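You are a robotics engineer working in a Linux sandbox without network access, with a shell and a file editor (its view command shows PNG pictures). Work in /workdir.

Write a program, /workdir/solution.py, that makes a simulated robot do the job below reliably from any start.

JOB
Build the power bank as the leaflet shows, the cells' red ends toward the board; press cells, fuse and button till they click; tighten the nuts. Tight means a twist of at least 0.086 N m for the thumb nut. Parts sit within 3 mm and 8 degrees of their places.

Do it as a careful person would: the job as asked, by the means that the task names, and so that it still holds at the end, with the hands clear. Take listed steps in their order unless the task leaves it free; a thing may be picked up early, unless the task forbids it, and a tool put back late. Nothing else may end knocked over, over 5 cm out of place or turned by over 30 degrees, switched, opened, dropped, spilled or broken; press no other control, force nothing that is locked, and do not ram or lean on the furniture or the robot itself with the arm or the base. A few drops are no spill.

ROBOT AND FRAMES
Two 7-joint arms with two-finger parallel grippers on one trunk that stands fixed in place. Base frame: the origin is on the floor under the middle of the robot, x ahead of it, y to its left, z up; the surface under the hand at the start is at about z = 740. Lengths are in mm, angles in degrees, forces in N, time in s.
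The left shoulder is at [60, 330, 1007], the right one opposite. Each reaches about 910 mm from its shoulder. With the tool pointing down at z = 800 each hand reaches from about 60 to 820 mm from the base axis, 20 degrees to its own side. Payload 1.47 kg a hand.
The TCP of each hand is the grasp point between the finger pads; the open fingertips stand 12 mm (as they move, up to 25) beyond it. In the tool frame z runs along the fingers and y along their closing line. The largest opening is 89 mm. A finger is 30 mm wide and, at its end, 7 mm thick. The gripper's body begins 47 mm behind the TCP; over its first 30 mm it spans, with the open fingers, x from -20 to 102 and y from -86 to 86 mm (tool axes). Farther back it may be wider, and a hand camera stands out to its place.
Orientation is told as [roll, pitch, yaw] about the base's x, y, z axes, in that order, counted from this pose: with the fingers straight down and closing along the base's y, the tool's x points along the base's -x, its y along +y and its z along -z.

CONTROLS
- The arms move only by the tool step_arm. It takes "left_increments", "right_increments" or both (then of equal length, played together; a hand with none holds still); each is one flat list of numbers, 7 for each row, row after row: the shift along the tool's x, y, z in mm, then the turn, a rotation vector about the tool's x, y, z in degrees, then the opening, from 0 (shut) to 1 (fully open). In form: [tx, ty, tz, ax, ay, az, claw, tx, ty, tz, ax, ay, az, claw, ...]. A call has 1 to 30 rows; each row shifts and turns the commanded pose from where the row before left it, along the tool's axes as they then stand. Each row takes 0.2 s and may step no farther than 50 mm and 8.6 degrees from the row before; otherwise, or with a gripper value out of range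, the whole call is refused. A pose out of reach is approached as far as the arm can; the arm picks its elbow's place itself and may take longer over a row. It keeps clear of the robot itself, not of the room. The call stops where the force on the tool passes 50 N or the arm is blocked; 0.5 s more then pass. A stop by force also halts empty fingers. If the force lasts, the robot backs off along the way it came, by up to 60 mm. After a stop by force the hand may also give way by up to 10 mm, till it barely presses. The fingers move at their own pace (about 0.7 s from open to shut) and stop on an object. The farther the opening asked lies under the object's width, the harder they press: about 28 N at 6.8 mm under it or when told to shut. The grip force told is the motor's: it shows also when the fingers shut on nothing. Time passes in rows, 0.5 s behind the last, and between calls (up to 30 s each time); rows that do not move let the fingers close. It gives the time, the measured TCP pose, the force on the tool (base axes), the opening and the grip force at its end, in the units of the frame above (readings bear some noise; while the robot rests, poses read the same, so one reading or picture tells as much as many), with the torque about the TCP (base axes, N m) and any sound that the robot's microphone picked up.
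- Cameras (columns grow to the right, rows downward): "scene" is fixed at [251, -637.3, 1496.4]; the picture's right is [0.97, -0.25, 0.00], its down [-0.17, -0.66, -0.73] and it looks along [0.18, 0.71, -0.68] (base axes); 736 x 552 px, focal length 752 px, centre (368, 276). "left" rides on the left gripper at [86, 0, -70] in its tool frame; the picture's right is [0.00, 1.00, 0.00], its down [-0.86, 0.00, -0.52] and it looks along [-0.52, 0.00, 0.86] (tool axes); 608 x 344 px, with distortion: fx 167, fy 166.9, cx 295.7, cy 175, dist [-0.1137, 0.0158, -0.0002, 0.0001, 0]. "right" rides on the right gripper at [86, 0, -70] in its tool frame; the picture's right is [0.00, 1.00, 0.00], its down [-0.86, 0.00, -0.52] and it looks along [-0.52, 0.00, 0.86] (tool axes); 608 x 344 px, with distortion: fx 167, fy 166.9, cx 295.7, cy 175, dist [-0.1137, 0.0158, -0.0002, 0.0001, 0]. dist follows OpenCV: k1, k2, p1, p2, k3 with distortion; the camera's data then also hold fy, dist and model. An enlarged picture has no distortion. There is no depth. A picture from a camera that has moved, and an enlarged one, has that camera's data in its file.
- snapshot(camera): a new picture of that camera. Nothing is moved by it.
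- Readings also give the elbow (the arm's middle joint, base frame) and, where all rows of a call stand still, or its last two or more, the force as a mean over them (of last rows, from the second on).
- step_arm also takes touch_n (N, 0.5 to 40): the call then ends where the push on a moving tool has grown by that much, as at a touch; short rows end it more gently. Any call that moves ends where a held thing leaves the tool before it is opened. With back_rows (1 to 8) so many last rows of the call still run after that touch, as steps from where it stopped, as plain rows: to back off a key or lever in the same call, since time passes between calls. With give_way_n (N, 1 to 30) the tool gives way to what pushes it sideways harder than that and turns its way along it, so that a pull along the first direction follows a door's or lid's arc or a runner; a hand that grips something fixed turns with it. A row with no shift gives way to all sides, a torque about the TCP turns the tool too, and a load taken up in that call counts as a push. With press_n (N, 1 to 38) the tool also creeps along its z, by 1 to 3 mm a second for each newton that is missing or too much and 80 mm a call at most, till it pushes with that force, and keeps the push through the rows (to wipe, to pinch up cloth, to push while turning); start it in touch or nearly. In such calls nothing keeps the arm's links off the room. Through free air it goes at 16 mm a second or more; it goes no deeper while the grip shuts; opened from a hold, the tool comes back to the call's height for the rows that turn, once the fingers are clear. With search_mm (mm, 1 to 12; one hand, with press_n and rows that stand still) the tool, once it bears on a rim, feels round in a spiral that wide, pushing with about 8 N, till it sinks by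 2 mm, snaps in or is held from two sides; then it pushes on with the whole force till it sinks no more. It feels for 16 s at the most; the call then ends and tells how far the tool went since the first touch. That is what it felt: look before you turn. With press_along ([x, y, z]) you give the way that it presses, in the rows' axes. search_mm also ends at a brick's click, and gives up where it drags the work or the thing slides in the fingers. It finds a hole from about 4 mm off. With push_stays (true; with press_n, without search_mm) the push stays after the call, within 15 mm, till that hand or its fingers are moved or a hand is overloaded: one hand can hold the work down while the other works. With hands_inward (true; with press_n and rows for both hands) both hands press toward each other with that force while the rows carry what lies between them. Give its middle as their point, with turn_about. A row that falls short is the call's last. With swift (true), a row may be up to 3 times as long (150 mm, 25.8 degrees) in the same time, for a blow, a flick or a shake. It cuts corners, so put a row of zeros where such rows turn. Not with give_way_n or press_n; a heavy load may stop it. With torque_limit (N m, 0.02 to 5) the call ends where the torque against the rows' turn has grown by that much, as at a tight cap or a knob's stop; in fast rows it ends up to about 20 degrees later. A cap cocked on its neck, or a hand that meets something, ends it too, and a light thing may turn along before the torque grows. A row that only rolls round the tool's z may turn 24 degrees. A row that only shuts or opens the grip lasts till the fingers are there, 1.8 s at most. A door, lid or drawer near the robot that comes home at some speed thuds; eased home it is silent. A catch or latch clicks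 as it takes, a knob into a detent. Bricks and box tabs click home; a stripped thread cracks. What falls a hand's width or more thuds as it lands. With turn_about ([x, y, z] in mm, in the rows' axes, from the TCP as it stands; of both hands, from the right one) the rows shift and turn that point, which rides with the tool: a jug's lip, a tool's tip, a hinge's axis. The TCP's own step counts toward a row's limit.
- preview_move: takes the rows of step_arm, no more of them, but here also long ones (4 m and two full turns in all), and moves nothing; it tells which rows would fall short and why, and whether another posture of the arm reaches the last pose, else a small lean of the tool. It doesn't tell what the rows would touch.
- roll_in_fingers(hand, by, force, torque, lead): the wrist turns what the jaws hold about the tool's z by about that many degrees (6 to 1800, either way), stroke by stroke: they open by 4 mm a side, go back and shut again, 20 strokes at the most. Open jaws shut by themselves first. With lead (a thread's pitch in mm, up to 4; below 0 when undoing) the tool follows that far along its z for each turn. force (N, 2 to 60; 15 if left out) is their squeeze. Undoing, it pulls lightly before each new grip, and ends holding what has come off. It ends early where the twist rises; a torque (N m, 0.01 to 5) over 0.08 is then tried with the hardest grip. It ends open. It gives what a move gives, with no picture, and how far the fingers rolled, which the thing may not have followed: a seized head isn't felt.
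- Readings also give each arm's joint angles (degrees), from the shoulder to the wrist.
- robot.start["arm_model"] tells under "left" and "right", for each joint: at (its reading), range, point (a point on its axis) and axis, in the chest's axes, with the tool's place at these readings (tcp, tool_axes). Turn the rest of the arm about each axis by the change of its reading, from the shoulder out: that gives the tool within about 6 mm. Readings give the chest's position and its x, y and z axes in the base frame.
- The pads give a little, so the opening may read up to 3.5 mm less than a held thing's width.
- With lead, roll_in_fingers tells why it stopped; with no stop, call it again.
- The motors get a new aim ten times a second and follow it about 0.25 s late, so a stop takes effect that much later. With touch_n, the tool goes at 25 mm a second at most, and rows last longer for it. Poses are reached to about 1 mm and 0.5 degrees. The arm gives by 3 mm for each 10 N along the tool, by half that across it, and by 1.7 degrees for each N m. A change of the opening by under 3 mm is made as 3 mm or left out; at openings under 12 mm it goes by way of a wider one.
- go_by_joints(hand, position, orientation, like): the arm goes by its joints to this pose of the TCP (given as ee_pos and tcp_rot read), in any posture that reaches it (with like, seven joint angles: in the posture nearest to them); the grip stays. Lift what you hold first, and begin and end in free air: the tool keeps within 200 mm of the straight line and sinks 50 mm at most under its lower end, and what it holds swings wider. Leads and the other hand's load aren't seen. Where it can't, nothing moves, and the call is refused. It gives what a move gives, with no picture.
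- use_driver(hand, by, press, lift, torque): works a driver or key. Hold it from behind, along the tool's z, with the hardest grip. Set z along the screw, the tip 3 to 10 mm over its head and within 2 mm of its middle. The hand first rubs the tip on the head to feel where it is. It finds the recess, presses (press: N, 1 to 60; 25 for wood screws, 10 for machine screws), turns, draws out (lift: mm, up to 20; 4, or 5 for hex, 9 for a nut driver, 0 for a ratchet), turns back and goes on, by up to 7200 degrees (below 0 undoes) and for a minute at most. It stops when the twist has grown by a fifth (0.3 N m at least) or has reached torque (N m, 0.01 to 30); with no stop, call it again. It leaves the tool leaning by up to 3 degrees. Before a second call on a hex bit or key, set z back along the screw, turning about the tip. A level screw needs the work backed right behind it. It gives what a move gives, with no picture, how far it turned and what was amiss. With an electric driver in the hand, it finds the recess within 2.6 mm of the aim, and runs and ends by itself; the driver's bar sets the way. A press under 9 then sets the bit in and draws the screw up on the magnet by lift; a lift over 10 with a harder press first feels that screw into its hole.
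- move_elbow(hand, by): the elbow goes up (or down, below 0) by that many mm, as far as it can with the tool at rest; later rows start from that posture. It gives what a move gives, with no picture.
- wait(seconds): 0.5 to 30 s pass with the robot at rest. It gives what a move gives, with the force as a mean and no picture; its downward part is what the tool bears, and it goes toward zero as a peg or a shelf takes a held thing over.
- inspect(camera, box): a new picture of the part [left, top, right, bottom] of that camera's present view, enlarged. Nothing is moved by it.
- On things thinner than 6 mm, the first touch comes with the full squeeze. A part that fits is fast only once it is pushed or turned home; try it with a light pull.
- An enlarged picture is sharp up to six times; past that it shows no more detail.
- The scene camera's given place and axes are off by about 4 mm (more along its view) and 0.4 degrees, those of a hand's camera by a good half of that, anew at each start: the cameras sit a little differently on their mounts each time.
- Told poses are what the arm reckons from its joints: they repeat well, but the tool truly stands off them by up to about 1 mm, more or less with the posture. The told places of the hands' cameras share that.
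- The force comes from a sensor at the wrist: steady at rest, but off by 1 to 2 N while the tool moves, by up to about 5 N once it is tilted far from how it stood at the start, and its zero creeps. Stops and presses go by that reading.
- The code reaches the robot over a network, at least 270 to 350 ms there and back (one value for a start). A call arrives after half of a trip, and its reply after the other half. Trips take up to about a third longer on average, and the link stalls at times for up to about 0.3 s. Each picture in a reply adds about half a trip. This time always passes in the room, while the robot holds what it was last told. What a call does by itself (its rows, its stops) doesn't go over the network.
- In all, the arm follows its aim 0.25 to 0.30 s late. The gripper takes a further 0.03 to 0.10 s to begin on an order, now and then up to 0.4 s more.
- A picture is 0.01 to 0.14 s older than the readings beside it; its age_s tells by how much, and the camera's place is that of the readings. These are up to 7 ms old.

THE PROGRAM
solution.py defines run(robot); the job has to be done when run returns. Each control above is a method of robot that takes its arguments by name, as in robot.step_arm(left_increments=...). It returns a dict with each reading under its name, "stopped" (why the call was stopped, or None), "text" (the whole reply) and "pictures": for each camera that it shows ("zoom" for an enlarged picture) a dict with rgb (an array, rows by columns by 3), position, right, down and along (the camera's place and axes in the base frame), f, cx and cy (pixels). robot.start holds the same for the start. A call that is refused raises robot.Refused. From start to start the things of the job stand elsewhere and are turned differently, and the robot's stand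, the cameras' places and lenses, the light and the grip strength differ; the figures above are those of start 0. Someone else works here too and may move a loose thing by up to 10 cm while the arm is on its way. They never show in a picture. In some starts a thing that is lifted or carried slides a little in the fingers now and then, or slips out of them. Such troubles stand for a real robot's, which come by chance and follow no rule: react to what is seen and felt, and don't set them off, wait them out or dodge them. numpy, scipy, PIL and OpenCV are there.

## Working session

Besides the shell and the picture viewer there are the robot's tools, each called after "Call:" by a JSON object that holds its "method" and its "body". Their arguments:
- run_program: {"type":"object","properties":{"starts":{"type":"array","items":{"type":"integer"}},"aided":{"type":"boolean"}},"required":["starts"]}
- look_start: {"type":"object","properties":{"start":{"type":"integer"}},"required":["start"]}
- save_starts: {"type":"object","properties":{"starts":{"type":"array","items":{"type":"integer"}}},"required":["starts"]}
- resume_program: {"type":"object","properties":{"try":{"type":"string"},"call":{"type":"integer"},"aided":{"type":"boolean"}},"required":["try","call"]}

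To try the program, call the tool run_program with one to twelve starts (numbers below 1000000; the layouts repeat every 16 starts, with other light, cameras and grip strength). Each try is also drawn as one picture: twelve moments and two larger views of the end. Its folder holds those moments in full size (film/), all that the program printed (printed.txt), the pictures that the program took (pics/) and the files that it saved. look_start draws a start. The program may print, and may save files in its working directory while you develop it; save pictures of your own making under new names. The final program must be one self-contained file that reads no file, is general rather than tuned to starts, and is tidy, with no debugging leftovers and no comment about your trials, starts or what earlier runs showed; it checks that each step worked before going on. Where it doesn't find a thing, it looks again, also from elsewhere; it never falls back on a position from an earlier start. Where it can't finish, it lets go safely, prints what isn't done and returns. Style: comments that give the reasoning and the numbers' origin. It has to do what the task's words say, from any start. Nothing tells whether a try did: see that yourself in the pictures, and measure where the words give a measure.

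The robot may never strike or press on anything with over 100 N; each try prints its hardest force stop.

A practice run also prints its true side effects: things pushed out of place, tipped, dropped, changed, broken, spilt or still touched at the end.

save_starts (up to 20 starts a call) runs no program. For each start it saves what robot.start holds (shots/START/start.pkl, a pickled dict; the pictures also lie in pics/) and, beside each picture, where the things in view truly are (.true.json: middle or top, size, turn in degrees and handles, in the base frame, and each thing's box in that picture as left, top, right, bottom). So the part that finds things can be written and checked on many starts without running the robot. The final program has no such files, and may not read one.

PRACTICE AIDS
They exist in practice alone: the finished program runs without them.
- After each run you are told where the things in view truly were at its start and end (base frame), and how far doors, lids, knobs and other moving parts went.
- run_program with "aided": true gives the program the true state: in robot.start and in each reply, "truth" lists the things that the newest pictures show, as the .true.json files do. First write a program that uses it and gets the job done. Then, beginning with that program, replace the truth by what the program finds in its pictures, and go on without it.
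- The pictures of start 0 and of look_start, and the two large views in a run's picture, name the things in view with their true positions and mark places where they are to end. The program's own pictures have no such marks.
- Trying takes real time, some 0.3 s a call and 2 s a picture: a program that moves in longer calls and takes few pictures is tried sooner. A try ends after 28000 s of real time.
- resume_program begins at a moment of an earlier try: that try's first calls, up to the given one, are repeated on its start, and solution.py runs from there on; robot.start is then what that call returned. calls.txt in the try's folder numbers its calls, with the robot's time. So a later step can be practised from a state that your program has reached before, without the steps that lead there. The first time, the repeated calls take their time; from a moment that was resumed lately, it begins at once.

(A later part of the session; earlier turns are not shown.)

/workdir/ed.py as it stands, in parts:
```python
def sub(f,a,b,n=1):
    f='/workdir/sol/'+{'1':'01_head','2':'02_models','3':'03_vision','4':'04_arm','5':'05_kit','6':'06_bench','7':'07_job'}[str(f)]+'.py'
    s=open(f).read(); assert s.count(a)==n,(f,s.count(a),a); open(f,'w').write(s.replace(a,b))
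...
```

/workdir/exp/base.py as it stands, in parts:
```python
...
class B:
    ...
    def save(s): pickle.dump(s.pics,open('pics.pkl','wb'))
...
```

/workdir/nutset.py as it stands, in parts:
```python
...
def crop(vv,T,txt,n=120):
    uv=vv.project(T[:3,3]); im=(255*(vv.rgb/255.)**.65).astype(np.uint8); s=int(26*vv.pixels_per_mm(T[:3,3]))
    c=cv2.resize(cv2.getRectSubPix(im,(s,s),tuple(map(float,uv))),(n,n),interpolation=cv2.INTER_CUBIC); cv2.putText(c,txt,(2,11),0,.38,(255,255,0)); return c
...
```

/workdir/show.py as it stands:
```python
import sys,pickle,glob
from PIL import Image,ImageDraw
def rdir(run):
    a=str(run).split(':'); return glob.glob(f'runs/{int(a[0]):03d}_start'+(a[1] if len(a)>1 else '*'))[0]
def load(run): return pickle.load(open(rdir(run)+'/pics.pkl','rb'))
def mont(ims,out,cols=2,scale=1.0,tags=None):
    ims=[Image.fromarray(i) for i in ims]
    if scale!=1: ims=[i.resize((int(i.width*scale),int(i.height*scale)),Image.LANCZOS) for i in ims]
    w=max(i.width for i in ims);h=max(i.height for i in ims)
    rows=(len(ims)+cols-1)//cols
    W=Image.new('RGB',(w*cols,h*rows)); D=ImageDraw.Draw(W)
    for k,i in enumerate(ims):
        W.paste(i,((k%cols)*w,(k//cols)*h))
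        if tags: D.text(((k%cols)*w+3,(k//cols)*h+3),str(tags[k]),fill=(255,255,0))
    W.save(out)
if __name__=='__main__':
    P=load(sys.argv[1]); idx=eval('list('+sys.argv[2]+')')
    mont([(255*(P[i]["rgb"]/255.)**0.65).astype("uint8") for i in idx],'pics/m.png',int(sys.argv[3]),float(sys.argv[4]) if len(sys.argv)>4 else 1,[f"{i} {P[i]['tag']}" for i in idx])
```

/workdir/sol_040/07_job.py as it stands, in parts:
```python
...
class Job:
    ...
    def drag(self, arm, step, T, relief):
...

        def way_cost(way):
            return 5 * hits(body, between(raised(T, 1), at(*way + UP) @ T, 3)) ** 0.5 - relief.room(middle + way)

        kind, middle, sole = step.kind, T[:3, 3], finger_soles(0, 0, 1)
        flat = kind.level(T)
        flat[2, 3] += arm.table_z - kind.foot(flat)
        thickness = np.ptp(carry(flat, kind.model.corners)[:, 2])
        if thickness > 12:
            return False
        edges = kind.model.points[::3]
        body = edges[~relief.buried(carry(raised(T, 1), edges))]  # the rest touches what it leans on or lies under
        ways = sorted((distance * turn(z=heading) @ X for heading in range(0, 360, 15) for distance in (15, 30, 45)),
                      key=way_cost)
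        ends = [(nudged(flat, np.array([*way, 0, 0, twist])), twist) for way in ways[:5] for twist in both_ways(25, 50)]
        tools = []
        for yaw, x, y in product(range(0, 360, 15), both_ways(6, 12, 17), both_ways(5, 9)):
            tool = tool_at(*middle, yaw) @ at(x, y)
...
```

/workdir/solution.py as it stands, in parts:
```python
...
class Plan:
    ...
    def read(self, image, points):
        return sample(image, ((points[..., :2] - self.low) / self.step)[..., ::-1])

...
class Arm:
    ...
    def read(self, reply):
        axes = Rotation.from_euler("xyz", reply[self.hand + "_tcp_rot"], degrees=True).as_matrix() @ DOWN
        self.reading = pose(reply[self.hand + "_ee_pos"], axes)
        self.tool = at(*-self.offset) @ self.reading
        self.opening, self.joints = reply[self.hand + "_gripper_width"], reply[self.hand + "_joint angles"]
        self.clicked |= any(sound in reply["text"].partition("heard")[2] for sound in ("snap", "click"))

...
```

```bash
cd /workdir && cp sol_040/07_job.py sol/07_job.py && python3 - <<'E'
from ed import *
sub(7,'''        if thickness > 12:
''','''        if thickness > 12:  # thicker parts may roll, and shoot out from under the fingers
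''')
E
python3 build.py final && awk 'length>120{print FNR": "length}' solution.py; wc -l solution.py; grep -n "note(\|# dev\|_D\.\|open(" solution.py; python3 - <<'E'
import ast,re,builtins,collections
src=open('/workdir/solution.py').read(); t=ast.parse(src)
defs=set()
for n in ast.walk(t):
    if isinstance(n,(ast.FunctionDef,ast.ClassDef)): defs.add(n.name)
    elif isinstance(n,ast.Name) and isinstance(n.ctx,ast.Store): defs.add(n.id)
    elif isinstance(n,ast.arg): defs.add(n.arg)
    elif isinstance(n,ast.alias): defs.add(n.asname or n.name)
    elif isinstance(n,ast.ExceptHandler) and n.name: defs.add(n.name)
loads={n.id for n in ast.walk(t) if isinstance(n,ast.Name) and isinstance(n.ctx,ast.Load)}|{n.attr for n in ast.walk(t) if isinstance(n,ast.Attribute) and isinstance(n.ctx,ast.Load)}
print('unused',sorted(defs-loads)); print('undefined',sorted({n.id for n in ast.walk(t) if isinstance(n,ast.Name)}-defs-set(dir(builtins))))
print('attrs set, never read',sorted({n.attr for n in ast.walk(t) if isinstance(n,ast.Attribute) and isinstance(n.ctx,ast.Store)}-loads))
for f in ast.walk(t):
    if isinstance(f,ast.FunctionDef):
        st={n.id for n in ast.walk(f) if isinstance(n,ast.Name) and isinstance(n.ctx,ast.Store)}|{a.arg for a in f.args.args}
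        ld={n.id for n in ast.walk(f) if isinstance(n,ast.Name) and isinstance(n.ctx,ast.Load)}
        u=st-ld-{'_','self'}
        if u: print(f.name,u)
E
diff <(cat sol_037/0*.py) <(cat sol/0*.py) | grep -c '^[<>]'; sed -n '/def make_room/,/def hand_over/p' solution.py
```

```text
2118 solution.py
unused ['_', 'run']
undefined []
attrs set, never read []
268
    def make_room(self, arm, kind, T, views):
        """Lays aside a loose neighbour that stands within the fingers' way to a part. Tells whether there was one."""
        def gap(step, P):
            return cdist(carry(T, kind.model.points), carry(P, step.kind.model.points)).min()

        seen, low = [views[0].behind(self.built(arm) + [(kind.model, T)])], T[:2, 3] - 90
        steps = {step.kind: step for step in self.open_steps() if not step.kind.stand}
        near = [(step, P) for step in steps.values()
                for _, P, _ in sightings(step.kind, seen, low, low + 180, arm.table_z, 1, 0.5) if gap(step, P) < 25]
        for step, P in sorted(near, key=lambda neighbour: gap(*neighbour))[:3]:
            found = self.spot(step, P[:3, 3], self.arms)
            if found and span(found[1][:3, 3], P[:3, 3]) < 10:
                arm, P, views = found
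                grasp = self.plan(step, P, self.relief(arm, step.kind, P, views), self.arms, arm)
                if not grasp.blocked:
                    grasp = self.aim_at(step, grasp, arm, P, views)
                    self.take(step.kind, grasp)
                    self.set_down(grasp.arm)
                    self.failed = []
                    return True
        return False

    def hand_over(self, giver, step, grip):
```

```bash
cd /workdir && cp -r sol sol_041 && cp solution.py sol_final_041.py
```

```text
(no output)
```

Call:
{"method": "run_program", "body": {"starts": [92,93,94,95,96,97,98,99,100,101,102,103]}}

```text
start 92: the program ran to its end; ended at 1595 s after 507 calls; force stops 0; side effects: none; picture: runs/041_start92/film.png
truly, at the start (base frame, mm): contact plate middle [278.0, 85.0, 755.0], turned -90.0 degrees; contact plate middle [278.0, 45.0, 755.0], turned -90.0 degrees; contact plate middle [278.0, 5.0, 755.0], turned -90.0 degrees; cell clamp middle [598.0, 10.0, 744.0], turned -127.0 degrees; cell clamp middle [379.0, -205.0, 744.0], turned 156.0 degrees; circuit board middle [311.0, -84.0, 750.0], turned -124.0 degrees; clear cover middle [523.0, 5.0, 756.0], turned -90.0 degrees; blue cell middle [582.0, 122.0, 749.0], turned -85.0 degrees; blue cell middle [335.0, -172.0, 749.0], turned -89.0 degrees; blue cell middle [303.0, 145.0, 752.0], turned -82.0 degrees; blue cell middle [242.0, 224.0, 749.0], turned -68.0 degrees; orange fuse middle [452.0, -226.0, 743.0], turned -113.0 degrees; red button cap middle [617.0, -44.0, 746.0], turned 179.0 degrees; thumb nut middle [214.0, -37.0, 745.0], turned 122.0 degrees; thumb nut middle [242.0, 159.0, 745.0], turned -151.0 degrees; thumb nut middle [237.0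, -169.0, 745.0], turned 164.0 degrees
truly, at the end (base frame, mm): contact plate middle [407.0, 29.0, 762.0], turned -90.0 degrees; contact plate middle [407.0, -41.0, 762.0], turned -90.0 degrees; contact plate middle [407.0, 99.0, 762.0], turned -90.0 degrees; cell clamp middle [407.0, 64.0, 772.0], turned -90.0 degrees; cell clamp middle [407.0, -6.0, 772.0], turned 90.0 degrees; circuit board middle [408.0, -69.0, 764.0], turned -90.0 degrees; clear cover middle [408.0, 4.0, 779.0], turned -90.0 degrees; blue cell middle [397.0, -6.0, 759.0], turned -90.0 degrees; blue cell middle [419.0, -6.0, 759.0], turned -90.0 degrees; blue cell middle [397.0, 64.0, 759.0], turned -90.0 degrees; blue cell middle [419.0, 64.0, 759.0], turned -90.0 degrees; orange fuse middle [425.0, -70.0, 767.0], turned -90.0 degrees; red button cap middle [408.0, -69.0, 776.0], turned -62.0 degrees; thumb nut middle [388.0, 109.0, 787.0], turned -101.0 degrees; thumb nut middle [427.0, 109.0, 787.0], turned -81.0 degrees; thumb nut middle [427.0, -99.0, 787.0], turned -84.0 degrees
cell: it is no longer where it was
The power bank is built.

start 93: the program ran to its end; ended at 1858 s after 595 calls; force stops 0; side effects: none; picture: runs/041_start93/film.png
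truly, at the start (base frame, mm): contact plate middle [428.0, 35.0, 755.0], turned -90.0 degrees; contact plate middle [428.0, -5.0, 755.0], turned -90.0 degrees; contact plate middle [428.0, -45.0, 755.0], turned -90.0 degrees; cell clamp middle [620.0, 83.0, 744.0], turned 158.0 degrees; cell clamp middle [487.0, -41.0, 744.0], turned -167.0 degrees; circuit board middle [572.0, -241.0, 750.0], turned -96.0 degrees; clear cover middle [673.0, -45.0, 756.0], turned -90.0 degrees; blue cell middle [374.0, 122.0, 749.0], turned 66.0 degrees; blue cell middle [368.0, 14.0, 749.0], turned 98.0 degrees; blue cell middle [671.0, 154.0, 749.0], turned -117.0 degrees; blue cell middle [755.0, 4.0, 749.0], turned -107.0 degrees; orange fuse middle [609.0, -24.0, 745.0], turned 45.0 degrees; red button cap middle [744.0, -88.0, 746.0], turned -104.0 degrees; thumb nut middle [693.0, -296.0, 745.0], turned 168.0 degrees; thumb nut middle [632.0, -199.0, 745.0], turned -155.0 degrees; thumb nut middle [434.0, -122.0, 745.0], turned 43.0 degrees
truly, at the end (base frame, mm): contact plate middle [558.0, 49.0, 762.0], turned -90.0 degrees; contact plate middle [558.0, -21.0, 762.0], turned -90.0 degrees; contact plate middle [558.0, -91.0, 762.0], turned -90.0 degrees; cell clamp middle [558.0, 14.0, 772.0], turned -90.0 degrees; cell clamp middle [558.0, -56.0, 772.0], turned -90.0 degrees; circuit board middle [557.0, -120.0, 764.0], turned -90.0 degrees; clear cover middle [558.0, -45.0, 779.0], turned -90.0 degrees; blue cell middle [546.0, -56.0, 759.0], turned -90.0 degrees; blue cell middle [547.0, 14.0, 759.0], turned -90.0 degrees; blue cell middle [569.0, -56.0, 759.0], turned -90.0 degrees; blue cell middle [569.0, 14.0, 759.0], turned -90.0 degrees; red button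 cap middle [557.0, -120.0, 776.0], turned 38.0 degrees; thumb nut middle [577.0, -149.0, 787.0], turned -86.0 degrees; thumb nut middle [577.0, 59.0, 787.0], turned -96.0 degrees; thumb nut middle [538.0, 59.0, 787.0], turned 151.0 degrees; thumb nut middle [538.0, -149.0, 787.0], turned -6.0 degrees
cell: it slipped out of the fingers
cell: it slipped out of the fingers
The power bank is built.

start 94: the program ran to its end; ended at 1575 s after 483 calls; force stops 0; side effects: none; picture: runs/041_start94/film.png
truly, at the start (base frame, mm): contact plate middle [328.0, 135.0, 755.0], turned -90.0 degrees; contact plate middle [328.0, 95.0, 755.0], turned -90.0 degrees; contact plate middle [328.0, 55.0, 755.0], turned -90.0 degrees; cell clamp middle [659.0, -76.0, 744.0], turned 73.0 degrees; cell clamp middle [334.0, -158.0, 744.0], turned 172.0 degrees; circuit board middle [594.0, -170.0, 750.0], turned 49.0 degrees; clear cover middle [573.0, 55.0, 756.0], turned -90.0 degrees; blue cell middle [448.0, 198.0, 749.0], turned 180.0 degrees; blue cell middle [288.0, 298.0, 749.0], turned -179.0 degrees; blue cell middle [558.0, 222.0, 749.0], turned -54.0 degrees; blue cell middle [655.0, 20.0, 749.0], turned 102.0 degrees; orange fuse middle [439.0, -158.0, 743.0], turned -11.0 degrees; red button cap middle [257.0, -137.0, 746.0], turned -103.0 degrees; thumb nut middle [338.0, -1.0, 745.0], turned -64.0 degrees; thumb nut middle [352.0, -53.0, 745.0], turned 127.0 degrees; thumb nut middle [284.0, -72.0, 745.0], turned 170.0 degrees
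truly, at the end (base frame, mm): contact plate middle [458.0, 9.0, 762.0], turned -90.0 degrees; contact plate middle [458.0, 79.0, 762.0], turned -90.0 degrees; contact plate middle [458.0, 150.0, 762.0], turned -90.0 degrees; cell clamp middle [458.0, 114.0, 772.0], turned -90.0 degrees; cell clamp middle [458.0, 44.0, 772.0], turned -90.0 degrees; circuit board middle [458.0, -19.0, 764.0], turned -90.0 degrees; clear cover middle [458.0, 55.0, 779.0], turned -89.0 degrees; blue cell middle [447.0, 114.0, 759.0], turned -90.0 degrees; blue cell middle [469.0, 114.0, 759.0], turned -90.0 degrees; blue cell middle [469.0, 45.0, 759.0], turned -90.0 degrees; blue cell middle [447.0, 45.0, 759.0], turned -90.0 degrees; orange fuse middle [475.0, -21.0, 767.0], turned -90.0 degrees; red button cap middle [458.0, -19.0, 776.0], turned 45.0 degrees; thumb nut middle [438.0, 159.0, 787.0], turned 47.0 degrees; thumb nut middle [439.0, -49.0, 787.0], turned -156.0 degrees; thumb nut middle [477.0, 159.0, 787.0], turned -40.0 degrees
thumb nut: the fingers did not close on it as they should
The power bank is built.

start 95: the program ran to its end; ended at 1950 s after 651 calls; force stops 0; side effects: none; picture: runs/041_start95/film.png
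truly, at the start (base frame, mm): contact plate middle [278.0, 185.0, 755.0], turned -90.0 degrees; contact plate middle [278.0, 145.0, 755.0], turned -90.0 degrees; contact plate middle [278.0, 105.0, 755.0], turned -90.0 degrees; cell clamp middle [406.0, -83.0, 744.0], turned -111.0 degrees; cell clamp middle [242.0, -119.0, 744.0], turned -70.0 degrees; circuit board middle [596.0, 44.0, 750.0], turned 21.0 degrees; clear cover middle [523.0, 105.0, 756.0], turned -90.0 degrees; blue cell middle [228.0, 125.0, 749.0], turned -89.0 degrees; blue cell middle [235.0, 277.0, 749.0], turned 53.0 degrees; blue cell middle [459.0, 283.0, 754.0], turned -93.0 degrees; blue cell middle [529.0, 284.0, 749.0], turned 39.0 degrees; orange fuse middle [335.0, -133.0, 743.0], turned -154.0 degrees; red button cap middle [353.0, 12.0, 746.0], turned -26.0 degrees; thumb nut middle [238.0, 22.0, 745.0], turned 31.0 degrees; thumb nut middle [355.0, 94.0, 745.0], turned -93.0 degrees; thumb nut middle [609.0, -63.0, 745.0], turned -70.0 degrees
truly, at the end (base frame, mm): contact plate middle [407.0, 60.0, 762.0], turned -90.0 degrees; contact plate middle [407.0, 129.0, 762.0], turned -90.0 degrees; contact plate middle [407.0, 199.0, 762.0], turned -90.0 degrees; cell clamp middle [407.0, 164.0, 772.0], turned -90.0 degrees; cell clamp middle [407.0, 94.0, 772.0], turned -90.0 degrees; circuit board middle [407.0, 30.0, 764.0], turned -90.0 degrees; clear cover middle [407.0, 104.0, 779.0], turned -90.0 degrees; blue cell middle [396.0, 164.0, 759.0], turned -91.0 degrees; blue cell middle [419.0, 94.0, 759.0], turned -90.0 degrees; blue cell middle [419.0, 164.0, 759.0], turned -90.0 degrees; blue cell middle [396.0, 94.0, 759.0], turned -90.0 degrees; orange fuse middle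 [424.0, 29.0, 767.0], turned 90.0 degrees; red button cap middle [407.0, 30.0, 776.0], turned -72.0 degrees; thumb nut middle [427.0, 209.0, 787.0], turned 170.0 degrees; thumb nut middle [388.0, 209.0, 787.0], turned 43.0 degrees; thumb nut middle [427.0, 1.0, 787.0], turned 141.0 degrees
contact plate: it slipped out of the fingers
contact plate: the fingers did not close on it as they should
fuse: it slipped out of the fingers
The power bank is built.

start 96: the program ran to its end; ended at 1715 s after 540 calls; force stops 0; side effects: none; picture: runs/041_start96/film.png
truly, at the start (base frame, mm): contact plate middle [278.0, 135.0, 755.0], turned -90.0 degrees; contact plate middle [278.0, 95.0, 755.0], turned -90.0 degrees; contact plate middle [278.0, 55.0, 755.0], turned -90.0 degrees; cell clamp middle [468.0, 178.0, 744.0], turned 154.0 degrees; cell clamp middle [499.0, -167.0, 744.0], turned 146.0 degrees; circuit board middle [386.0, -135.0, 750.0], turned -142.0 degrees; clear cover middle [523.0, 55.0, 756.0], turned -90.0 degrees; blue cell middle [610.0, 182.0, 749.0], turned -16.0 degrees; blue cell middle [385.0, 272.0, 754.0], turned 108.0 degrees; blue cell middle [224.0, 212.0, 749.0], turned 52.0 degrees; blue cell middle [308.0, 184.0, 749.0], turned -11.0 degrees; orange fuse middle [493.0, -107.0, 743.0], turned -41.0 degrees; red button cap middle [345.0, 64.0, 747.0], turned 132.0 degrees; thumb nut middle [320.0, -108.0, 745.0], turned 75.0 degrees; thumb nut middle [264.0, -138.0, 745.0], turned -120.0 degrees; thumb nut middle [262.0, -61.0, 745.0], turned -178.0 degrees
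truly, at the end (base frame, mm): contact plate middle [407.0, 80.0, 762.0], turned -90.0 degrees; contact plate middle [408.0, 10.0, 762.0], turned -90.0 degrees; contact plate middle [407.0, 150.0, 762.0], turned -90.0 degrees; cell clamp middle [407.0, 45.0, 772.0], turned 90.0 degrees; cell clamp middle [407.0, 115.0, 772.0], turned -90.0 degrees; circuit board middle [408.0, -19.0, 764.0], turned -90.0 degrees; clear cover middle [407.0, 56.0, 779.0], turned -90.0 degrees; blue cell middle [396.0, 45.0, 759.0], turned -90.0 degrees; blue cell middle [419.0, 115.0, 759.0], turned -90.0 degrees; blue cell middle [396.0, 115.0, 759.0], turned -90.0 degrees; blue cell middle [419.0, 45.0, 759.0], turned -90.0 degrees; orange fuse middle [425.0, -20.0, 766.0], turned -90.0 degrees; red button cap middle [408.0, -19.0, 776.0], turned -146.0 degrees; thumb nut middle [388.0, -48.0, 787.0], turned 180.0 degrees; thumb nut middle [427.0, -48.0, 787.0], turned -20.0 degrees; thumb nut middle [427.0, 160.0, 787.0], turned -47.0 degrees
thumb nut: the fingers did not close on it as they should
The power bank is built.

start 97: the program ran to its end; ended at 1825 s after 621 calls; force stops 0; side effects: none; picture: runs/041_start97/film.png
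truly, at the start (base frame, mm): contact plate middle [428.0, -15.0, 755.0], turned -90.0 degrees; contact plate middle [428.0, -55.0, 755.0], turned -90.0 degrees; contact plate middle [428.0, -95.0, 755.0], turned -90.0 degrees; cell clamp middle [468.0, -259.0, 744.0], turned 123.0 degrees; cell clamp middle [355.0, -194.0, 744.0], turned 7.0 degrees; circuit board middle [747.0, -258.0, 750.0], turned 26.0 degrees; clear cover middle [673.0, -95.0, 756.0], turned -90.0 degrees; blue cell middle [693.0, 92.0, 749.0], turned 99.0 degrees; blue cell middle [490.0, -55.0, 749.0], turned 80.0 degrees; blue cell middle [530.0, 53.0, 751.0], turned -154.0 degrees; blue cell middle [384.0, 110.0, 749.0], turned -78.0 degrees; orange fuse middle [630.0, -92.0, 743.0], turned 87.0 degrees; red button cap middle [550.0, -305.0, 746.0], turned -113.0 degrees; thumb nut middle [649.0, -225.0, 745.0], turned 90.0 degrees; thumb nut middle [620.0, -340.0, 745.0], turned -78.0 degrees; thumb nut middle [355.0, 0.0, 745.0], turned -25.0 degrees
truly, at the end (base frame, mm): contact plate middle [558.0, -141.0, 762.0], turned -90.0 degrees; contact plate middle [559.0, -71.0, 762.0], turned 90.0 degrees; contact plate middle [559.0, -1.0, 762.0], turned -90.0 degrees; cell clamp middle [558.0, -106.0, 772.0], turned 90.0 degrees; cell clamp middle [558.0, -37.0, 772.0], turned 90.0 degrees; circuit board middle [557.0, -170.0, 764.0], turned -90.0 degrees; clear cover middle [559.0, -95.0, 779.0], turned -90.0 degrees; blue cell middle [569.0, -106.0, 759.0], turned -91.0 degrees; blue cell middle [547.0, -36.0, 759.0], turned -90.0 degrees; blue cell middle [569.0, -36.0, 759.0], turned -90.0 degrees; blue cell middle [547.0, -106.0, 759.0], turned -90.0 degrees; orange fuse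 middle [574.0, -171.0, 767.0], turned -90.0 degrees; red button cap middle [557.0, -170.0, 776.0], turned 1.0 degrees; thumb nut middle [578.0, 9.0, 787.0], turned -161.0 degrees; thumb nut middle [539.0, 9.0, 787.0], turned 58.0 degrees; thumb nut middle [577.0, -199.0, 787.0], turned 42.0 degrees
contact plate: it slipped out of the fingers
contact plate: it would not go into its seat
cell: it slipped out of the fingers
thumb nut: it slipped out of the fingers
The power bank is built.

start 98: the program ran to its end; ended at 1689 s after 546 calls; force stops 0; side effects: none; picture: runs/041_start98/film.png
truly, at the start (base frame, mm): contact plate middle [378.0, 85.0, 755.0], turned -90.0 degrees; contact plate middle [378.0, 45.0, 755.0], turned -90.0 degrees; contact plate middle [378.0, 5.0, 755.0], turned -90.0 degrees; cell clamp middle [538.0, -150.0, 744.0], turned -114.0 degrees; cell clamp middle [368.0, -191.0, 744.0], turned 167.0 degrees; circuit board middle [397.0, -118.0, 750.0], turned -30.0 degrees; clear cover middle [623.0, 5.0, 756.0], turned -90.0 degrees; blue cell middle [417.0, 144.0, 749.0], turned 33.0 degrees; blue cell middle [338.0, 211.0, 749.0], turned 18.0 degrees; blue cell middle [309.0, 95.0, 749.0], turned -108.0 degrees; blue cell middle [559.0, 205.0, 754.0], turned -90.0 degrees; orange fuse middle [325.0, -124.0, 743.0], turned 0.0 degrees; red button cap middle [608.0, -229.0, 746.0], turned -78.0 degrees; thumb nut middle [326.0, -221.0, 745.0], turned -25.0 degrees; thumb nut middle [515.0, -213.0, 745.0], turned -137.0 degrees; thumb nut middle [465.0, -243.0, 745.0], turned 91.0 degrees
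truly, at the end (base frame, mm): contact plate middle [508.0, 99.0, 762.0], turned -90.0 degrees; contact plate middle [508.0, -41.0, 762.0], turned -90.0 degrees; contact plate middle [508.0, 29.0, 762.0], turned -90.0 degrees; cell clamp middle [508.0, 64.0, 772.0], turned -90.0 degrees; cell clamp middle [508.0, -6.0, 772.0], turned -90.0 degrees; circuit board middle [508.0, -70.0, 764.0], turned -90.0 degrees; clear cover middle [508.0, 4.0, 779.0], turned -90.0 degrees; blue cell middle [497.0, 64.0, 759.0], turned -90.0 degrees; blue cell middle [496.0, -6.0, 759.0], turned -90.0 degrees; blue cell middle [519.0, -6.0, 759.0], turned -90.0 degrees; blue cell middle [519.0, 64.0, 759.0], turned -90.0 degrees; orange fuse middle [525.0, -70.0, 767.0], turned 90.0 degrees; red button cap middle [508.0, -70.0, 776.0], turned -51.0 degrees; thumb nut middle [488.0, -99.0, 787.0], turned 81.0 degrees; thumb nut middle [527.0, 109.0, 787.0], turned -12.0 degrees; thumb nut middle [488.0, 109.0, 787.0], turned -180.0 degrees
fuse: it slipped out of the fingers
The power bank is built.

start 99: the program ran to its end; ended at 1820 s after 574 calls; force stops 0; side effects: none; picture: runs/041_start99/film.png
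truly, at the start (base frame, mm): contact plate middle [278.0, 35.0, 755.0], turned -90.0 degrees; contact plate middle [278.0, -5.0, 755.0], turned -90.0 degrees; contact plate middle [278.0, -45.0, 755.0], turned -90.0 degrees; cell clamp middle [224.0, 167.0, 744.0], turned -142.0 degrees; cell clamp middle [591.0, -187.0, 744.0], turned 66.0 degrees; circuit board middle [336.0, -274.0, 750.0], turned -107.0 degrees; clear cover middle [523.0, -45.0, 756.0], turned -90.0 degrees; blue cell middle [242.0, 84.0, 749.0], turned 176.0 degrees; blue cell middle [258.0, 154.0, 749.0], turned -110.0 degrees; blue cell middle [545.0, 131.0, 749.0], turned -69.0 degrees; blue cell middle [597.0, -97.0, 749.0], turned 39.0 degrees; orange fuse middle [329.0, -58.0, 743.0], turned -177.0 degrees; red button cap middle [329.0, -173.0, 746.0], turned -107.0 degrees; thumb nut middle [481.0, -47.0, 745.0], turned -143.0 degrees; thumb nut middle [290.0, -197.0, 745.0], turned 12.0 degrees; thumb nut middle [217.0, 14.0, 745.0], turned -157.0 degrees
truly, at the end (base frame, mm): contact plate middle [408.0, -20.0, 762.0], turned -90.0 degrees; contact plate middle [407.0, -90.0, 762.0], turned -90.0 degrees; contact plate middle [407.0, 50.0, 762.0], turned -90.0 degrees; cell clamp middle [407.0, 14.0, 772.0], turned 90.0 degrees; cell clamp middle [407.0, -56.0, 772.0], turned -90.0 degrees; circuit board middle [407.0, -119.0, 764.0], turned -90.0 degrees; clear cover middle [407.0, -44.0, 779.0], turned -90.0 degrees; blue cell middle [396.0, -55.0, 759.0], turned -90.0 degrees; blue cell middle [419.0, 15.0, 759.0], turned -90.0 degrees; blue cell middle [396.0, 15.0, 759.0], turned -90.0 degrees; blue cell middle [419.0, -55.0, 759.0], turned -90.0 degrees; orange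 fuse middle [424.0, -121.0, 766.0], turned -90.0 degrees; red button cap middle [407.0, -119.0, 776.0], turned 17.0 degrees; thumb nut middle [388.0, -149.0, 787.0], turned -53.0 degrees; thumb nut middle [427.0, -148.0, 787.0], turned 115.0 degrees; thumb nut middle [388.0, 59.0, 787.0], turned -16.0 degrees
contact plate: it slipped out of the fingers
contact plate: it slipped out of the fingers
contact plate: the fingers did not close on it as they should
The power bank is built.

start 100: the program ran to its end; ended at 1669 s after 521 calls; force stops 0; side effects: none; picture: runs/041_start100/film.png
truly, at the start (base frame, mm): contact plate middle [278.0, 35.0, 755.0], turned -90.0 degrees; contact plate middle [278.0, -5.0, 755.0], turned -90.0 degrees; contact plate middle [278.0, -45.0, 755.0], turned -90.0 degrees; cell clamp middle [423.0, -217.0, 744.0], turned 65.0 degrees; cell clamp middle [262.0, -150.0, 744.0], turned -5.0 degrees; circuit board middle [612.0, -193.0, 750.0], turned 39.0 degrees; clear cover middle [523.0, -45.0, 756.0], turned -90.0 degrees; blue cell middle [251.0, 93.0, 749.0], turned 178.0 degrees; blue cell middle [247.0, -236.0, 749.0], turned 27.0 degrees; blue cell middle [413.0, 155.0, 754.0], turned -90.0 degrees; blue cell middle [526.0, 130.0, 749.0], turned -51.0 degrees; orange fuse middle [387.0, -269.0, 743.0], turned 38.0 degrees; red button cap middle [463.0, -77.0, 746.0], turned -58.0 degrees; thumb nut middle [315.0, -225.0, 745.0], turned 150.0 degrees; thumb nut middle [540.0, -168.0, 745.0], turned 121.0 degrees; thumb nut middle [615.0, -131.0, 745.0], turned -92.0 degrees
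truly, at the end (base frame, mm): contact plate middle [408.0, -21.0, 762.0], turned -90.0 degrees; contact plate middle [408.0, -91.0, 762.0], turned -90.0 degrees; contact plate middle [408.0, 48.0, 762.0], turned -90.0 degrees; cell clamp middle [408.0, -56.0, 772.0], turned 90.0 degrees; cell clamp middle [408.0, 13.0, 772.0], turned 90.0 degrees; circuit board middle [408.0, -120.0, 764.0], turned -90.0 degrees; clear cover middle [408.0, -46.0, 779.0], turned -90.0 degrees; blue cell middle [397.0, -56.0, 759.0], turned -90.0 degrees; blue cell middle [397.0, 14.0, 759.0], turned -90.0 degrees; blue cell middle [419.0, 14.0, 759.0], turned -90.0 degrees; blue cell middle [419.0, -56.0, 759.0], turned -90.0 degrees; orange fuse middle [425.0, -121.0, 767.0], turned -90.0 degrees; red button cap middle [408.0, -120.0, 776.0], turned -43.0 degrees; thumb nut middle [428.0, 59.0, 787.0], turned -80.0 degrees; thumb nut middle [389.0, 59.0, 787.0], turned -120.0 degrees; thumb nut middle [428.0, -149.0, 787.0], turned -37.0 degrees
fuse: the fingers did not close on it as they should
The power bank is built.

start 101: the program ran to its end; ended at 1625 s after 508 calls; force stops 0; side effects: none; picture: runs/041_start101/film.png
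truly, at the start (base frame, mm): contact plate middle [278.0, 135.0, 755.0], turned -90.0 degrees; contact plate middle [278.0, 95.0, 755.0], turned -90.0 degrees; contact plate middle [278.0, 55.0, 755.0], turned -90.0 degrees; cell clamp middle [588.0, 70.0, 744.0], turned 172.0 degrees; cell clamp middle [622.0, -13.0, 744.0], turned 92.0 degrees; circuit board middle [334.0, -156.0, 750.0], turned 110.0 degrees; clear cover middle [523.0, 55.0, 756.0], turned -90.0 degrees; blue cell middle [571.0, 230.0, 749.0], turned -60.0 degrees; blue cell middle [365.0, 255.0, 754.0], turned -90.0 degrees; blue cell middle [413.0, 255.0, 754.0], turned -90.0 degrees; blue cell middle [242.0, 238.0, 749.0], turned -84.0 degrees; orange fuse middle [540.0, -174.0, 743.0], turned 12.0 degrees; red button cap middle [295.0, -29.0, 746.0], turned -42.0 degrees; thumb nut middle [318.0, -80.0, 745.0], turned -86.0 degrees; thumb nut middle [472.0, -1.0, 745.0], turned 137.0 degrees; thumb nut middle [338.0, 121.0, 745.0], turned 88.0 degrees
truly, at the end (base frame, mm): contact plate middle [407.0, 10.0, 762.0], turned -90.0 degrees; contact plate middle [407.0, 150.0, 762.0], turned -90.0 degrees; contact plate middle [407.0, 80.0, 762.0], turned -90.0 degrees; cell clamp middle [407.0, 115.0, 772.0], turned -90.0 degrees; cell clamp middle [407.0, 45.0, 772.0], turned -90.0 degrees; circuit board middle [407.0, -19.0, 764.0], turned -90.0 degrees; clear cover middle [407.0, 56.0, 779.0], turned -90.0 degrees; blue cell middle [396.0, 45.0, 759.0], turned -90.0 degrees; blue cell middle [396.0, 115.0, 759.0], turned -90.0 degrees; blue cell middle [419.0, 115.0, 759.0], turned -90.0 degrees; blue cell middle [419.0, 45.0, 759.0], turned -90.0 degrees; orange fuse middle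 [424.0, -20.0, 767.0], turned -90.0 degrees; red button cap middle [407.0, -19.0, 776.0], turned 18.0 degrees; thumb nut middle [388.0, -48.0, 787.0], turned 27.0 degrees; thumb nut middle [388.0, 160.0, 787.0], turned -160.0 degrees; thumb nut middle [427.0, 160.0, 787.0], turned -134.0 degrees
button cap: it slipped out of the fingers
The power bank is built.

start 102: the program ran to its end; ended at 1610 s after 514 calls; force stops 0; side effects: none; picture: runs/041_start102/film.png
truly, at the start (base frame, mm): contact plate middle [428.0, 85.0, 755.0], turned -90.0 degrees; contact plate middle [428.0, 45.0, 755.0], turned -90.0 degrees; contact plate middle [428.0, 5.0, 755.0], turned -90.0 degrees; cell clamp middle [488.0, 122.0, 744.0], turned -116.0 degrees; cell clamp middle [460.0, -66.0, 744.0], turned -110.0 degrees; circuit board middle [487.0, -201.0, 750.0], turned -157.0 degrees; clear cover middle [673.0, 5.0, 756.0], turned -90.0 degrees; blue cell middle [368.0, 137.0, 749.0], turned 86.0 degrees; blue cell middle [488.0, 20.0, 749.0], turned 60.0 degrees; blue cell middle [720.0, 165.0, 749.0], turned 19.0 degrees; blue cell middle [692.0, 222.0, 749.0], turned -156.0 degrees; orange fuse middle [736.0, -58.0, 743.0], turned 154.0 degrees; red button cap middle [696.0, -142.0, 746.0], turned 16.0 degrees; thumb nut middle [663.0, -198.0, 745.0], turned 171.0 degrees; thumb nut middle [555.0, -176.0, 745.0], turned -76.0 degrees; thumb nut middle [619.0, 120.0, 745.0], turned 19.0 degrees
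truly, at the end (base frame, mm): contact plate middle [558.0, -41.0, 762.0], turned -90.0 degrees; contact plate middle [558.0, 29.0, 762.0], turned -90.0 degrees; contact plate middle [557.0, 99.0, 762.0], turned -90.0 degrees; cell clamp middle [557.0, 64.0, 772.0], turned -90.0 degrees; cell clamp middle [558.0, -6.0, 772.0], turned -90.0 degrees; circuit board middle [557.0, -70.0, 764.0], turned -90.0 degrees; clear cover middle [558.0, 4.0, 779.0], turned -90.0 degrees; blue cell middle [546.0, 64.0, 759.0], turned -90.0 degrees; blue cell middle [568.0, 64.0, 759.0], turned -90.0 degrees; blue cell middle [546.0, -6.0, 759.0], turned -90.0 degrees; blue cell middle [569.0, -6.0, 759.0], turned -90.0 degrees; red button cap middle [557.0, -70.0, 776.0], turned -9.0 degrees; thumb nut middle [538.0, 109.0, 787.0], turned -60.0 degrees; thumb nut middle [538.0, -99.0, 787.0], turned 30.0 degrees; thumb nut middle [577.0, -99.0, 787.0], turned 67.0 degrees; thumb nut middle [577.0, 109.0, 787.0], turned 104.0 degrees
The power bank is built.

start 103: the program ran to its end; ended at 1523 s after 476 calls; force stops 0; side effects: none; picture: runs/041_start103/film.png
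truly, at the start (base frame, mm): contact plate middle [428.0, 85.0, 755.0], turned -90.0 degrees; contact plate middle [428.0, 45.0, 755.0], turned -90.0 degrees; contact plate middle [428.0, 5.0, 755.0], turned -90.0 degrees; cell clamp middle [390.0, 218.0, 744.0], turned 28.0 degrees; cell clamp middle [499.0, -90.0, 744.0], turned -163.0 degrees; circuit board middle [468.0, -216.0, 750.0], turned -65.0 degrees; clear cover middle [673.0, 5.0, 756.0], turned -90.0 degrees; blue cell middle [394.0, 145.0, 749.0], turned -58.0 degrees; blue cell middle [710.0, 165.0, 749.0], turned 127.0 degrees; blue cell middle [482.0, 103.0, 749.0], turned -97.0 degrees; blue cell middle [615.0, -48.0, 749.0], turned 101.0 degrees; orange fuse middle [411.0, -208.0, 743.0], turned -6.0 degrees; red button cap middle [364.0, 57.0, 746.0], turned 10.0 degrees; thumb nut middle [529.0, -236.0, 745.0], turned 119.0 degrees; thumb nut middle [397.0, -66.0, 745.0], turned -114.0 degrees; thumb nut middle [391.0, -132.0, 745.0], turned -65.0 degrees
truly, at the end (base frame, mm): contact plate middle [558.0, 29.0, 762.0], turned -90.0 degrees; contact plate middle [557.0, 99.0, 762.0], turned -90.0 degrees; contact plate middle [558.0, -41.0, 762.0], turned -90.0 degrees; cell clamp middle [557.0, 64.0, 772.0], turned 90.0 degrees; cell clamp middle [558.0, -6.0, 772.0], turned -90.0 degrees; circuit board middle [558.0, -69.0, 764.0], turned -90.0 degrees; clear cover middle [558.0, 5.0, 779.0], turned -90.0 degrees; blue cell middle [546.0, 64.0, 759.0], turned -90.0 degrees; blue cell middle [546.0, -6.0, 759.0], turned -90.0 degrees; blue cell middle [569.0, -6.0, 759.0], turned -90.0 degrees; blue cell middle [568.0, 64.0, 759.0], turned -90.0 degrees; orange fuse middle [575.0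, -70.0, 766.0], turned -90.0 degrees; red button cap middle [558.0, -69.0, 776.0], turned -47.0 degrees; thumb nut middle [538.0, -99.0, 787.0], turned -136.0 degrees; thumb nut middle [577.0, -99.0, 787.0], turned -35.0 degrees; thumb nut middle [577.0, 109.0, 787.0], turned 51.0 degrees
The power bank is built.
```

```bash
cd /workdir && cmp solution.py sol_final_041.py && echo same && wc -l solution.py && ls runs | grep 041 && ls runs/041_start93 runs/041_start93/film && cat runs/041_start93/printed.txt
```

```text
same
2118 solution.py
041_start100
041_start101
041_start102
041_start103
041_start92
041_start93
041_start94
041_start95
041_start96
041_start97
041_start98
041_start99
runs/041_start93:
calls.txt
film
film.png
pics
printed.txt
solution.py

runs/041_start93/film:
00_0s.png
01_53s.png
02_115s.png
03_196s.png
04_283s.png
05_399s.png
06_558s.png
07_769s.png
08_1009s.png
09_1249s.png
10_1549s.png
11_1858s.png
cell: it slipped out of the fingers
cell: it slipped out of the fingers
The power bank is built.
```

View /workdir/runs/041_start93/film.png

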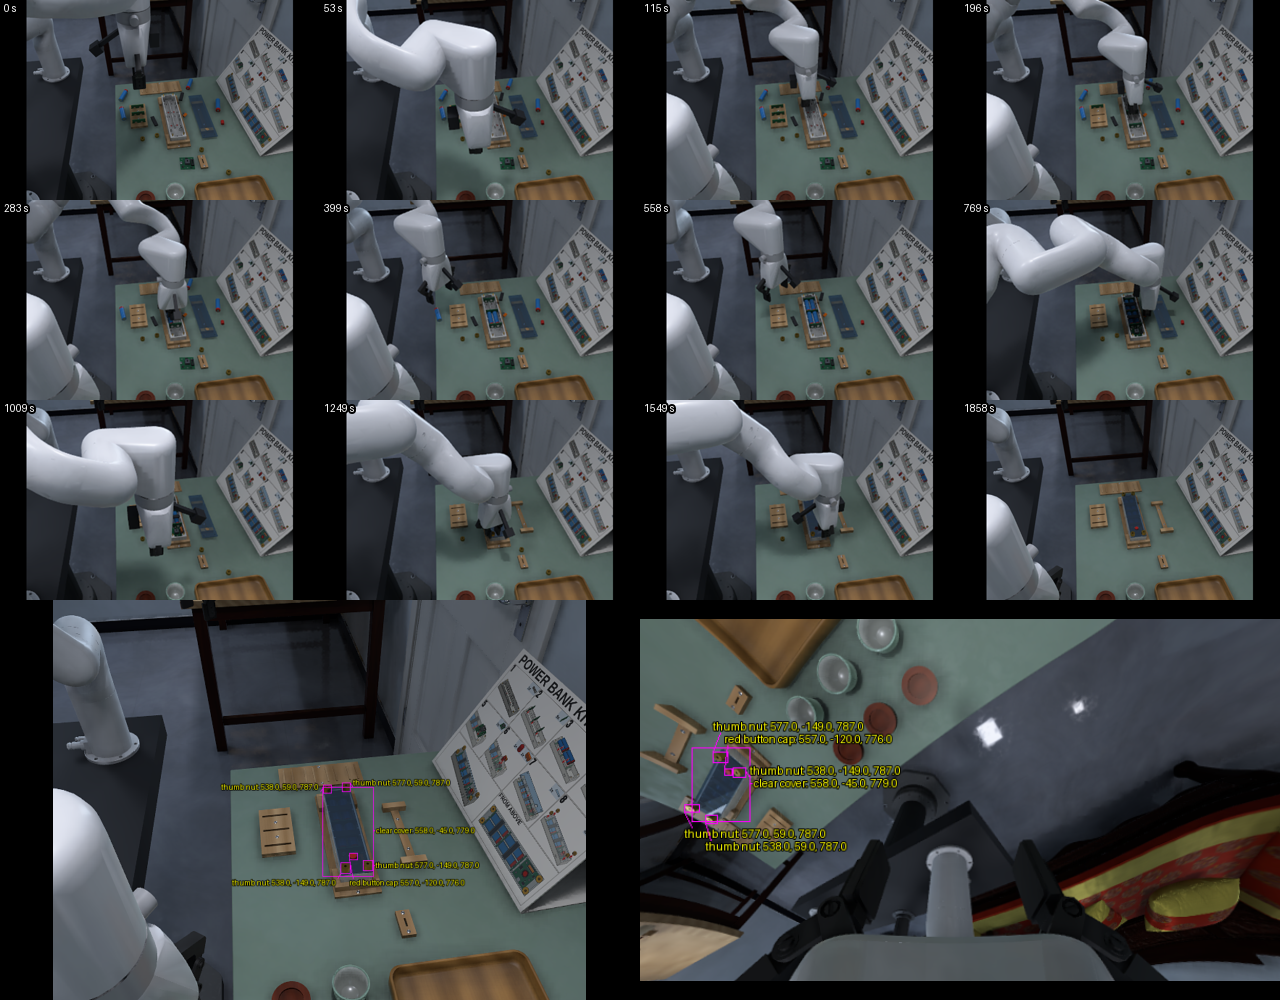

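```bash
cd /workdir && cat fm.py && for s in 93 102; do ls runs/041_start$s/pics | wc -l; ls runs/041_start$s/pics | grep -v json | tail -80 | tr '\n' ' '; echo; done; for s in 92 93 94 95 96 97 98 99 100 101 102 103; do echo "== $s"; cat runs/041_start$s/printed.txt; echo; done
```

```text
"""fm.py run 'list of calls' cols scale : montage of a run's zoom pictures by call number (inspect calls)"""
import sys,glob,os,cv2,numpy as np
from show import rdir
d=rdir(sys.argv[1]); calls=[l.split() for l in open(d+'/calls.txt')]
ins=[int(c[0]) for c in calls if c[3]=='inspect']; tm={int(c[0]):c[1] for c in calls}
files=sorted(glob.glob(d+'/pics/*_zoom.png'),key=lambda f:int(os.path.basename(f).split('_')[0]))
F=dict(zip(ins,files)); want=eval(sys.argv[2]); want=[n for n in want if n in F]
cols=int(sys.argv[3]); s=float(sys.argv[4]); ims=[]
for n in want:
    im=cv2.imread(F[n]); im=(255*(im/255.)**.65).astype(np.uint8); im=cv2.resize(im,(int(608*s),int(344*s)),interpolation=cv2.INTER_AREA)
    cv2.putText(im,f'#{n} t{tm[n]}',(3,14),0,.5,(0,255,255)); ims.append(im)
while len(ims)%cols: ims.append(ims[0]*0)
cv2.imwrite('pics/m.png',np.vstack([np.hstack(ims[i:i+cols]) for i in range(0,len(ims),cols)])); print(len(ins),len(files),want)
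312
332_zoom.png 338_zoom.png 341_zoom.png 343_zoom.png 347_zoom.png 348_zoom.png 349_zoom.png 350_zoom.png 351_zoom.png 352_zoom.png 353_zoom.png 354_zoom.png 357_zoom.png 359_zoom.png 361_zoom.png 369_zoom.png 375_zoom.png 377_zoom.png 379_zoom.png 387_zoom.png 389_zoom.png 391_zoom.png 401_zoom.png 403_zoom.png 406_zoom.png 414_zoom.png 416_zoom.png 428_zoom.png 440_zoom.png 443_zoom.png 445_zoom.png 448_zoom.png 450_zoom.png 452_zoom.png 463_zoom.png 465_zoom.png 469_zoom.png 471_zoom.png 473_zoom.png 480_zoom.png 482_zoom.png 494_zoom.png 503_zoom.png 505_zoom.png 507_zoom.png 509_zoom.png 515_zoom.png 522_zoom.png 524_zoom.png 526_zoom.png 528_zoom.png 534_zoom.png 550_zoom.png 552_zoom.png 554_zoom.png 556_zoom.png 563_zoom.png 577_zoom.png 580_zoom.png 582_zoom.png 584_zoom.png 591_zoom.png 605_zoom.png 607_zoom.png 609_zoom.png 613_zoom.png 614_zoom.png 615_zoom.png 616_zoom.png 617_zoom.png 618_zoom.png 619_zoom.png 620_zoom.png 623_zoom.png 625_zoom.png 627_zoom.png 629_zoom.png 631_zoom.png 638_zoom.png 652_zoom.png 
242
152_zoom.png 154_zoom.png 157_zoom.png 164_zoom.png 179_zoom.png 181_zoom.png 183_zoom.png 186_zoom.png 193_zoom.png 208_zoom.png 210_zoom.png 212_zoom.png 214_zoom.png 221_zoom.png 235_zoom.png 237_zoom.png 239_zoom.png 242_zoom.png 249_zoom.png 256_zoom.png 258_zoom.png 260_zoom.png 262_zoom.png 269_zoom.png 275_zoom.png 277_zoom.png 279_zoom.png 281_zoom.png 289_zoom.png 295_zoom.png 299_zoom.png 301_zoom.png 303_zoom.png 314_zoom.png 316_zoom.png 318_zoom.png 326_zoom.png 328_zoom.png 339_zoom.png 349_zoom.png 358_zoom.png 368_zoom.png 379_zoom.png 382_zoom.png 384_zoom.png 387_zoom.png 397_zoom.png 399_zoom.png 402_zoom.png 405_zoom.png 407_zoom.png 415_zoom.png 417_zoom.png 427_zoom.png 435_zoom.png 437_zoom.png 439_zoom.png 441_zoom.png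 448_zoom.png 454_zoom.png 456_zoom.png 458_zoom.png 460_zoom.png 468_zoom.png 483_zoom.png 485_zoom.png 487_zoom.png 489_zoom.png 496_zoom.png 511_zoom.png 514_zoom.png 516_zoom.png 518_zoom.png 524_zoom.png 538_zoom.png 542_zoom.png 544_zoom.png 546_zoom.png 553_zoom.png 567_zoom.png 
== 92
cell: it is no longer where it was
The power bank is built.

== 93
cell: it slipped out of the fingers
cell: it slipped out of the fingers
The power bank is built.

== 94
thumb nut: the fingers did not close on it as they should
The power bank is built.

== 95
contact plate: it slipped out of the fingers
contact plate: the fingers did not close on it as they should
fuse: it slipped out of the fingers
The power bank is built.

== 96
thumb nut: the fingers did not close on it as they should
The power bank is built.

== 97
contact plate: it slipped out of the fingers
contact plate: it would not go into its seat
cell: it slipped out of the fingers
thumb nut: it slipped out of the fingers
The power bank is built.

== 98
fuse: it slipped out of the fingers
The power bank is built.

== 99
contact plate: it slipped out of the fingers
contact plate: it slipped out of the fingers
contact plate: the fingers did not close on it as they should
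The power bank is built.

== 100
fuse: the fingers did not close on it as they should
The power bank is built.

== 101
button cap: it slipped out of the fingers
The power bank is built.

== 102
The power bank is built.

== 103
The power bank is built.
```

```bash
cd /workdir && python3 - <<'E'
from PIL import Image, ImageDraw
ims=[]
for s in range(92,104):
    im=Image.open(f'runs/041_start{s}/film.png').convert('RGB').crop((200,680,600,980))
    ImageDraw.Draw(im).text((4,4),str(s),fill=(255,255,255))
    ims.append(im)
W=Image.new('RGB',(400*4,300*3))
for i,im in enumerate(ims): W.paste(im,((i%4)*400,(i//4)*300))
W.save('pics/ends_041.png')
E
```

```text
(no output)
```

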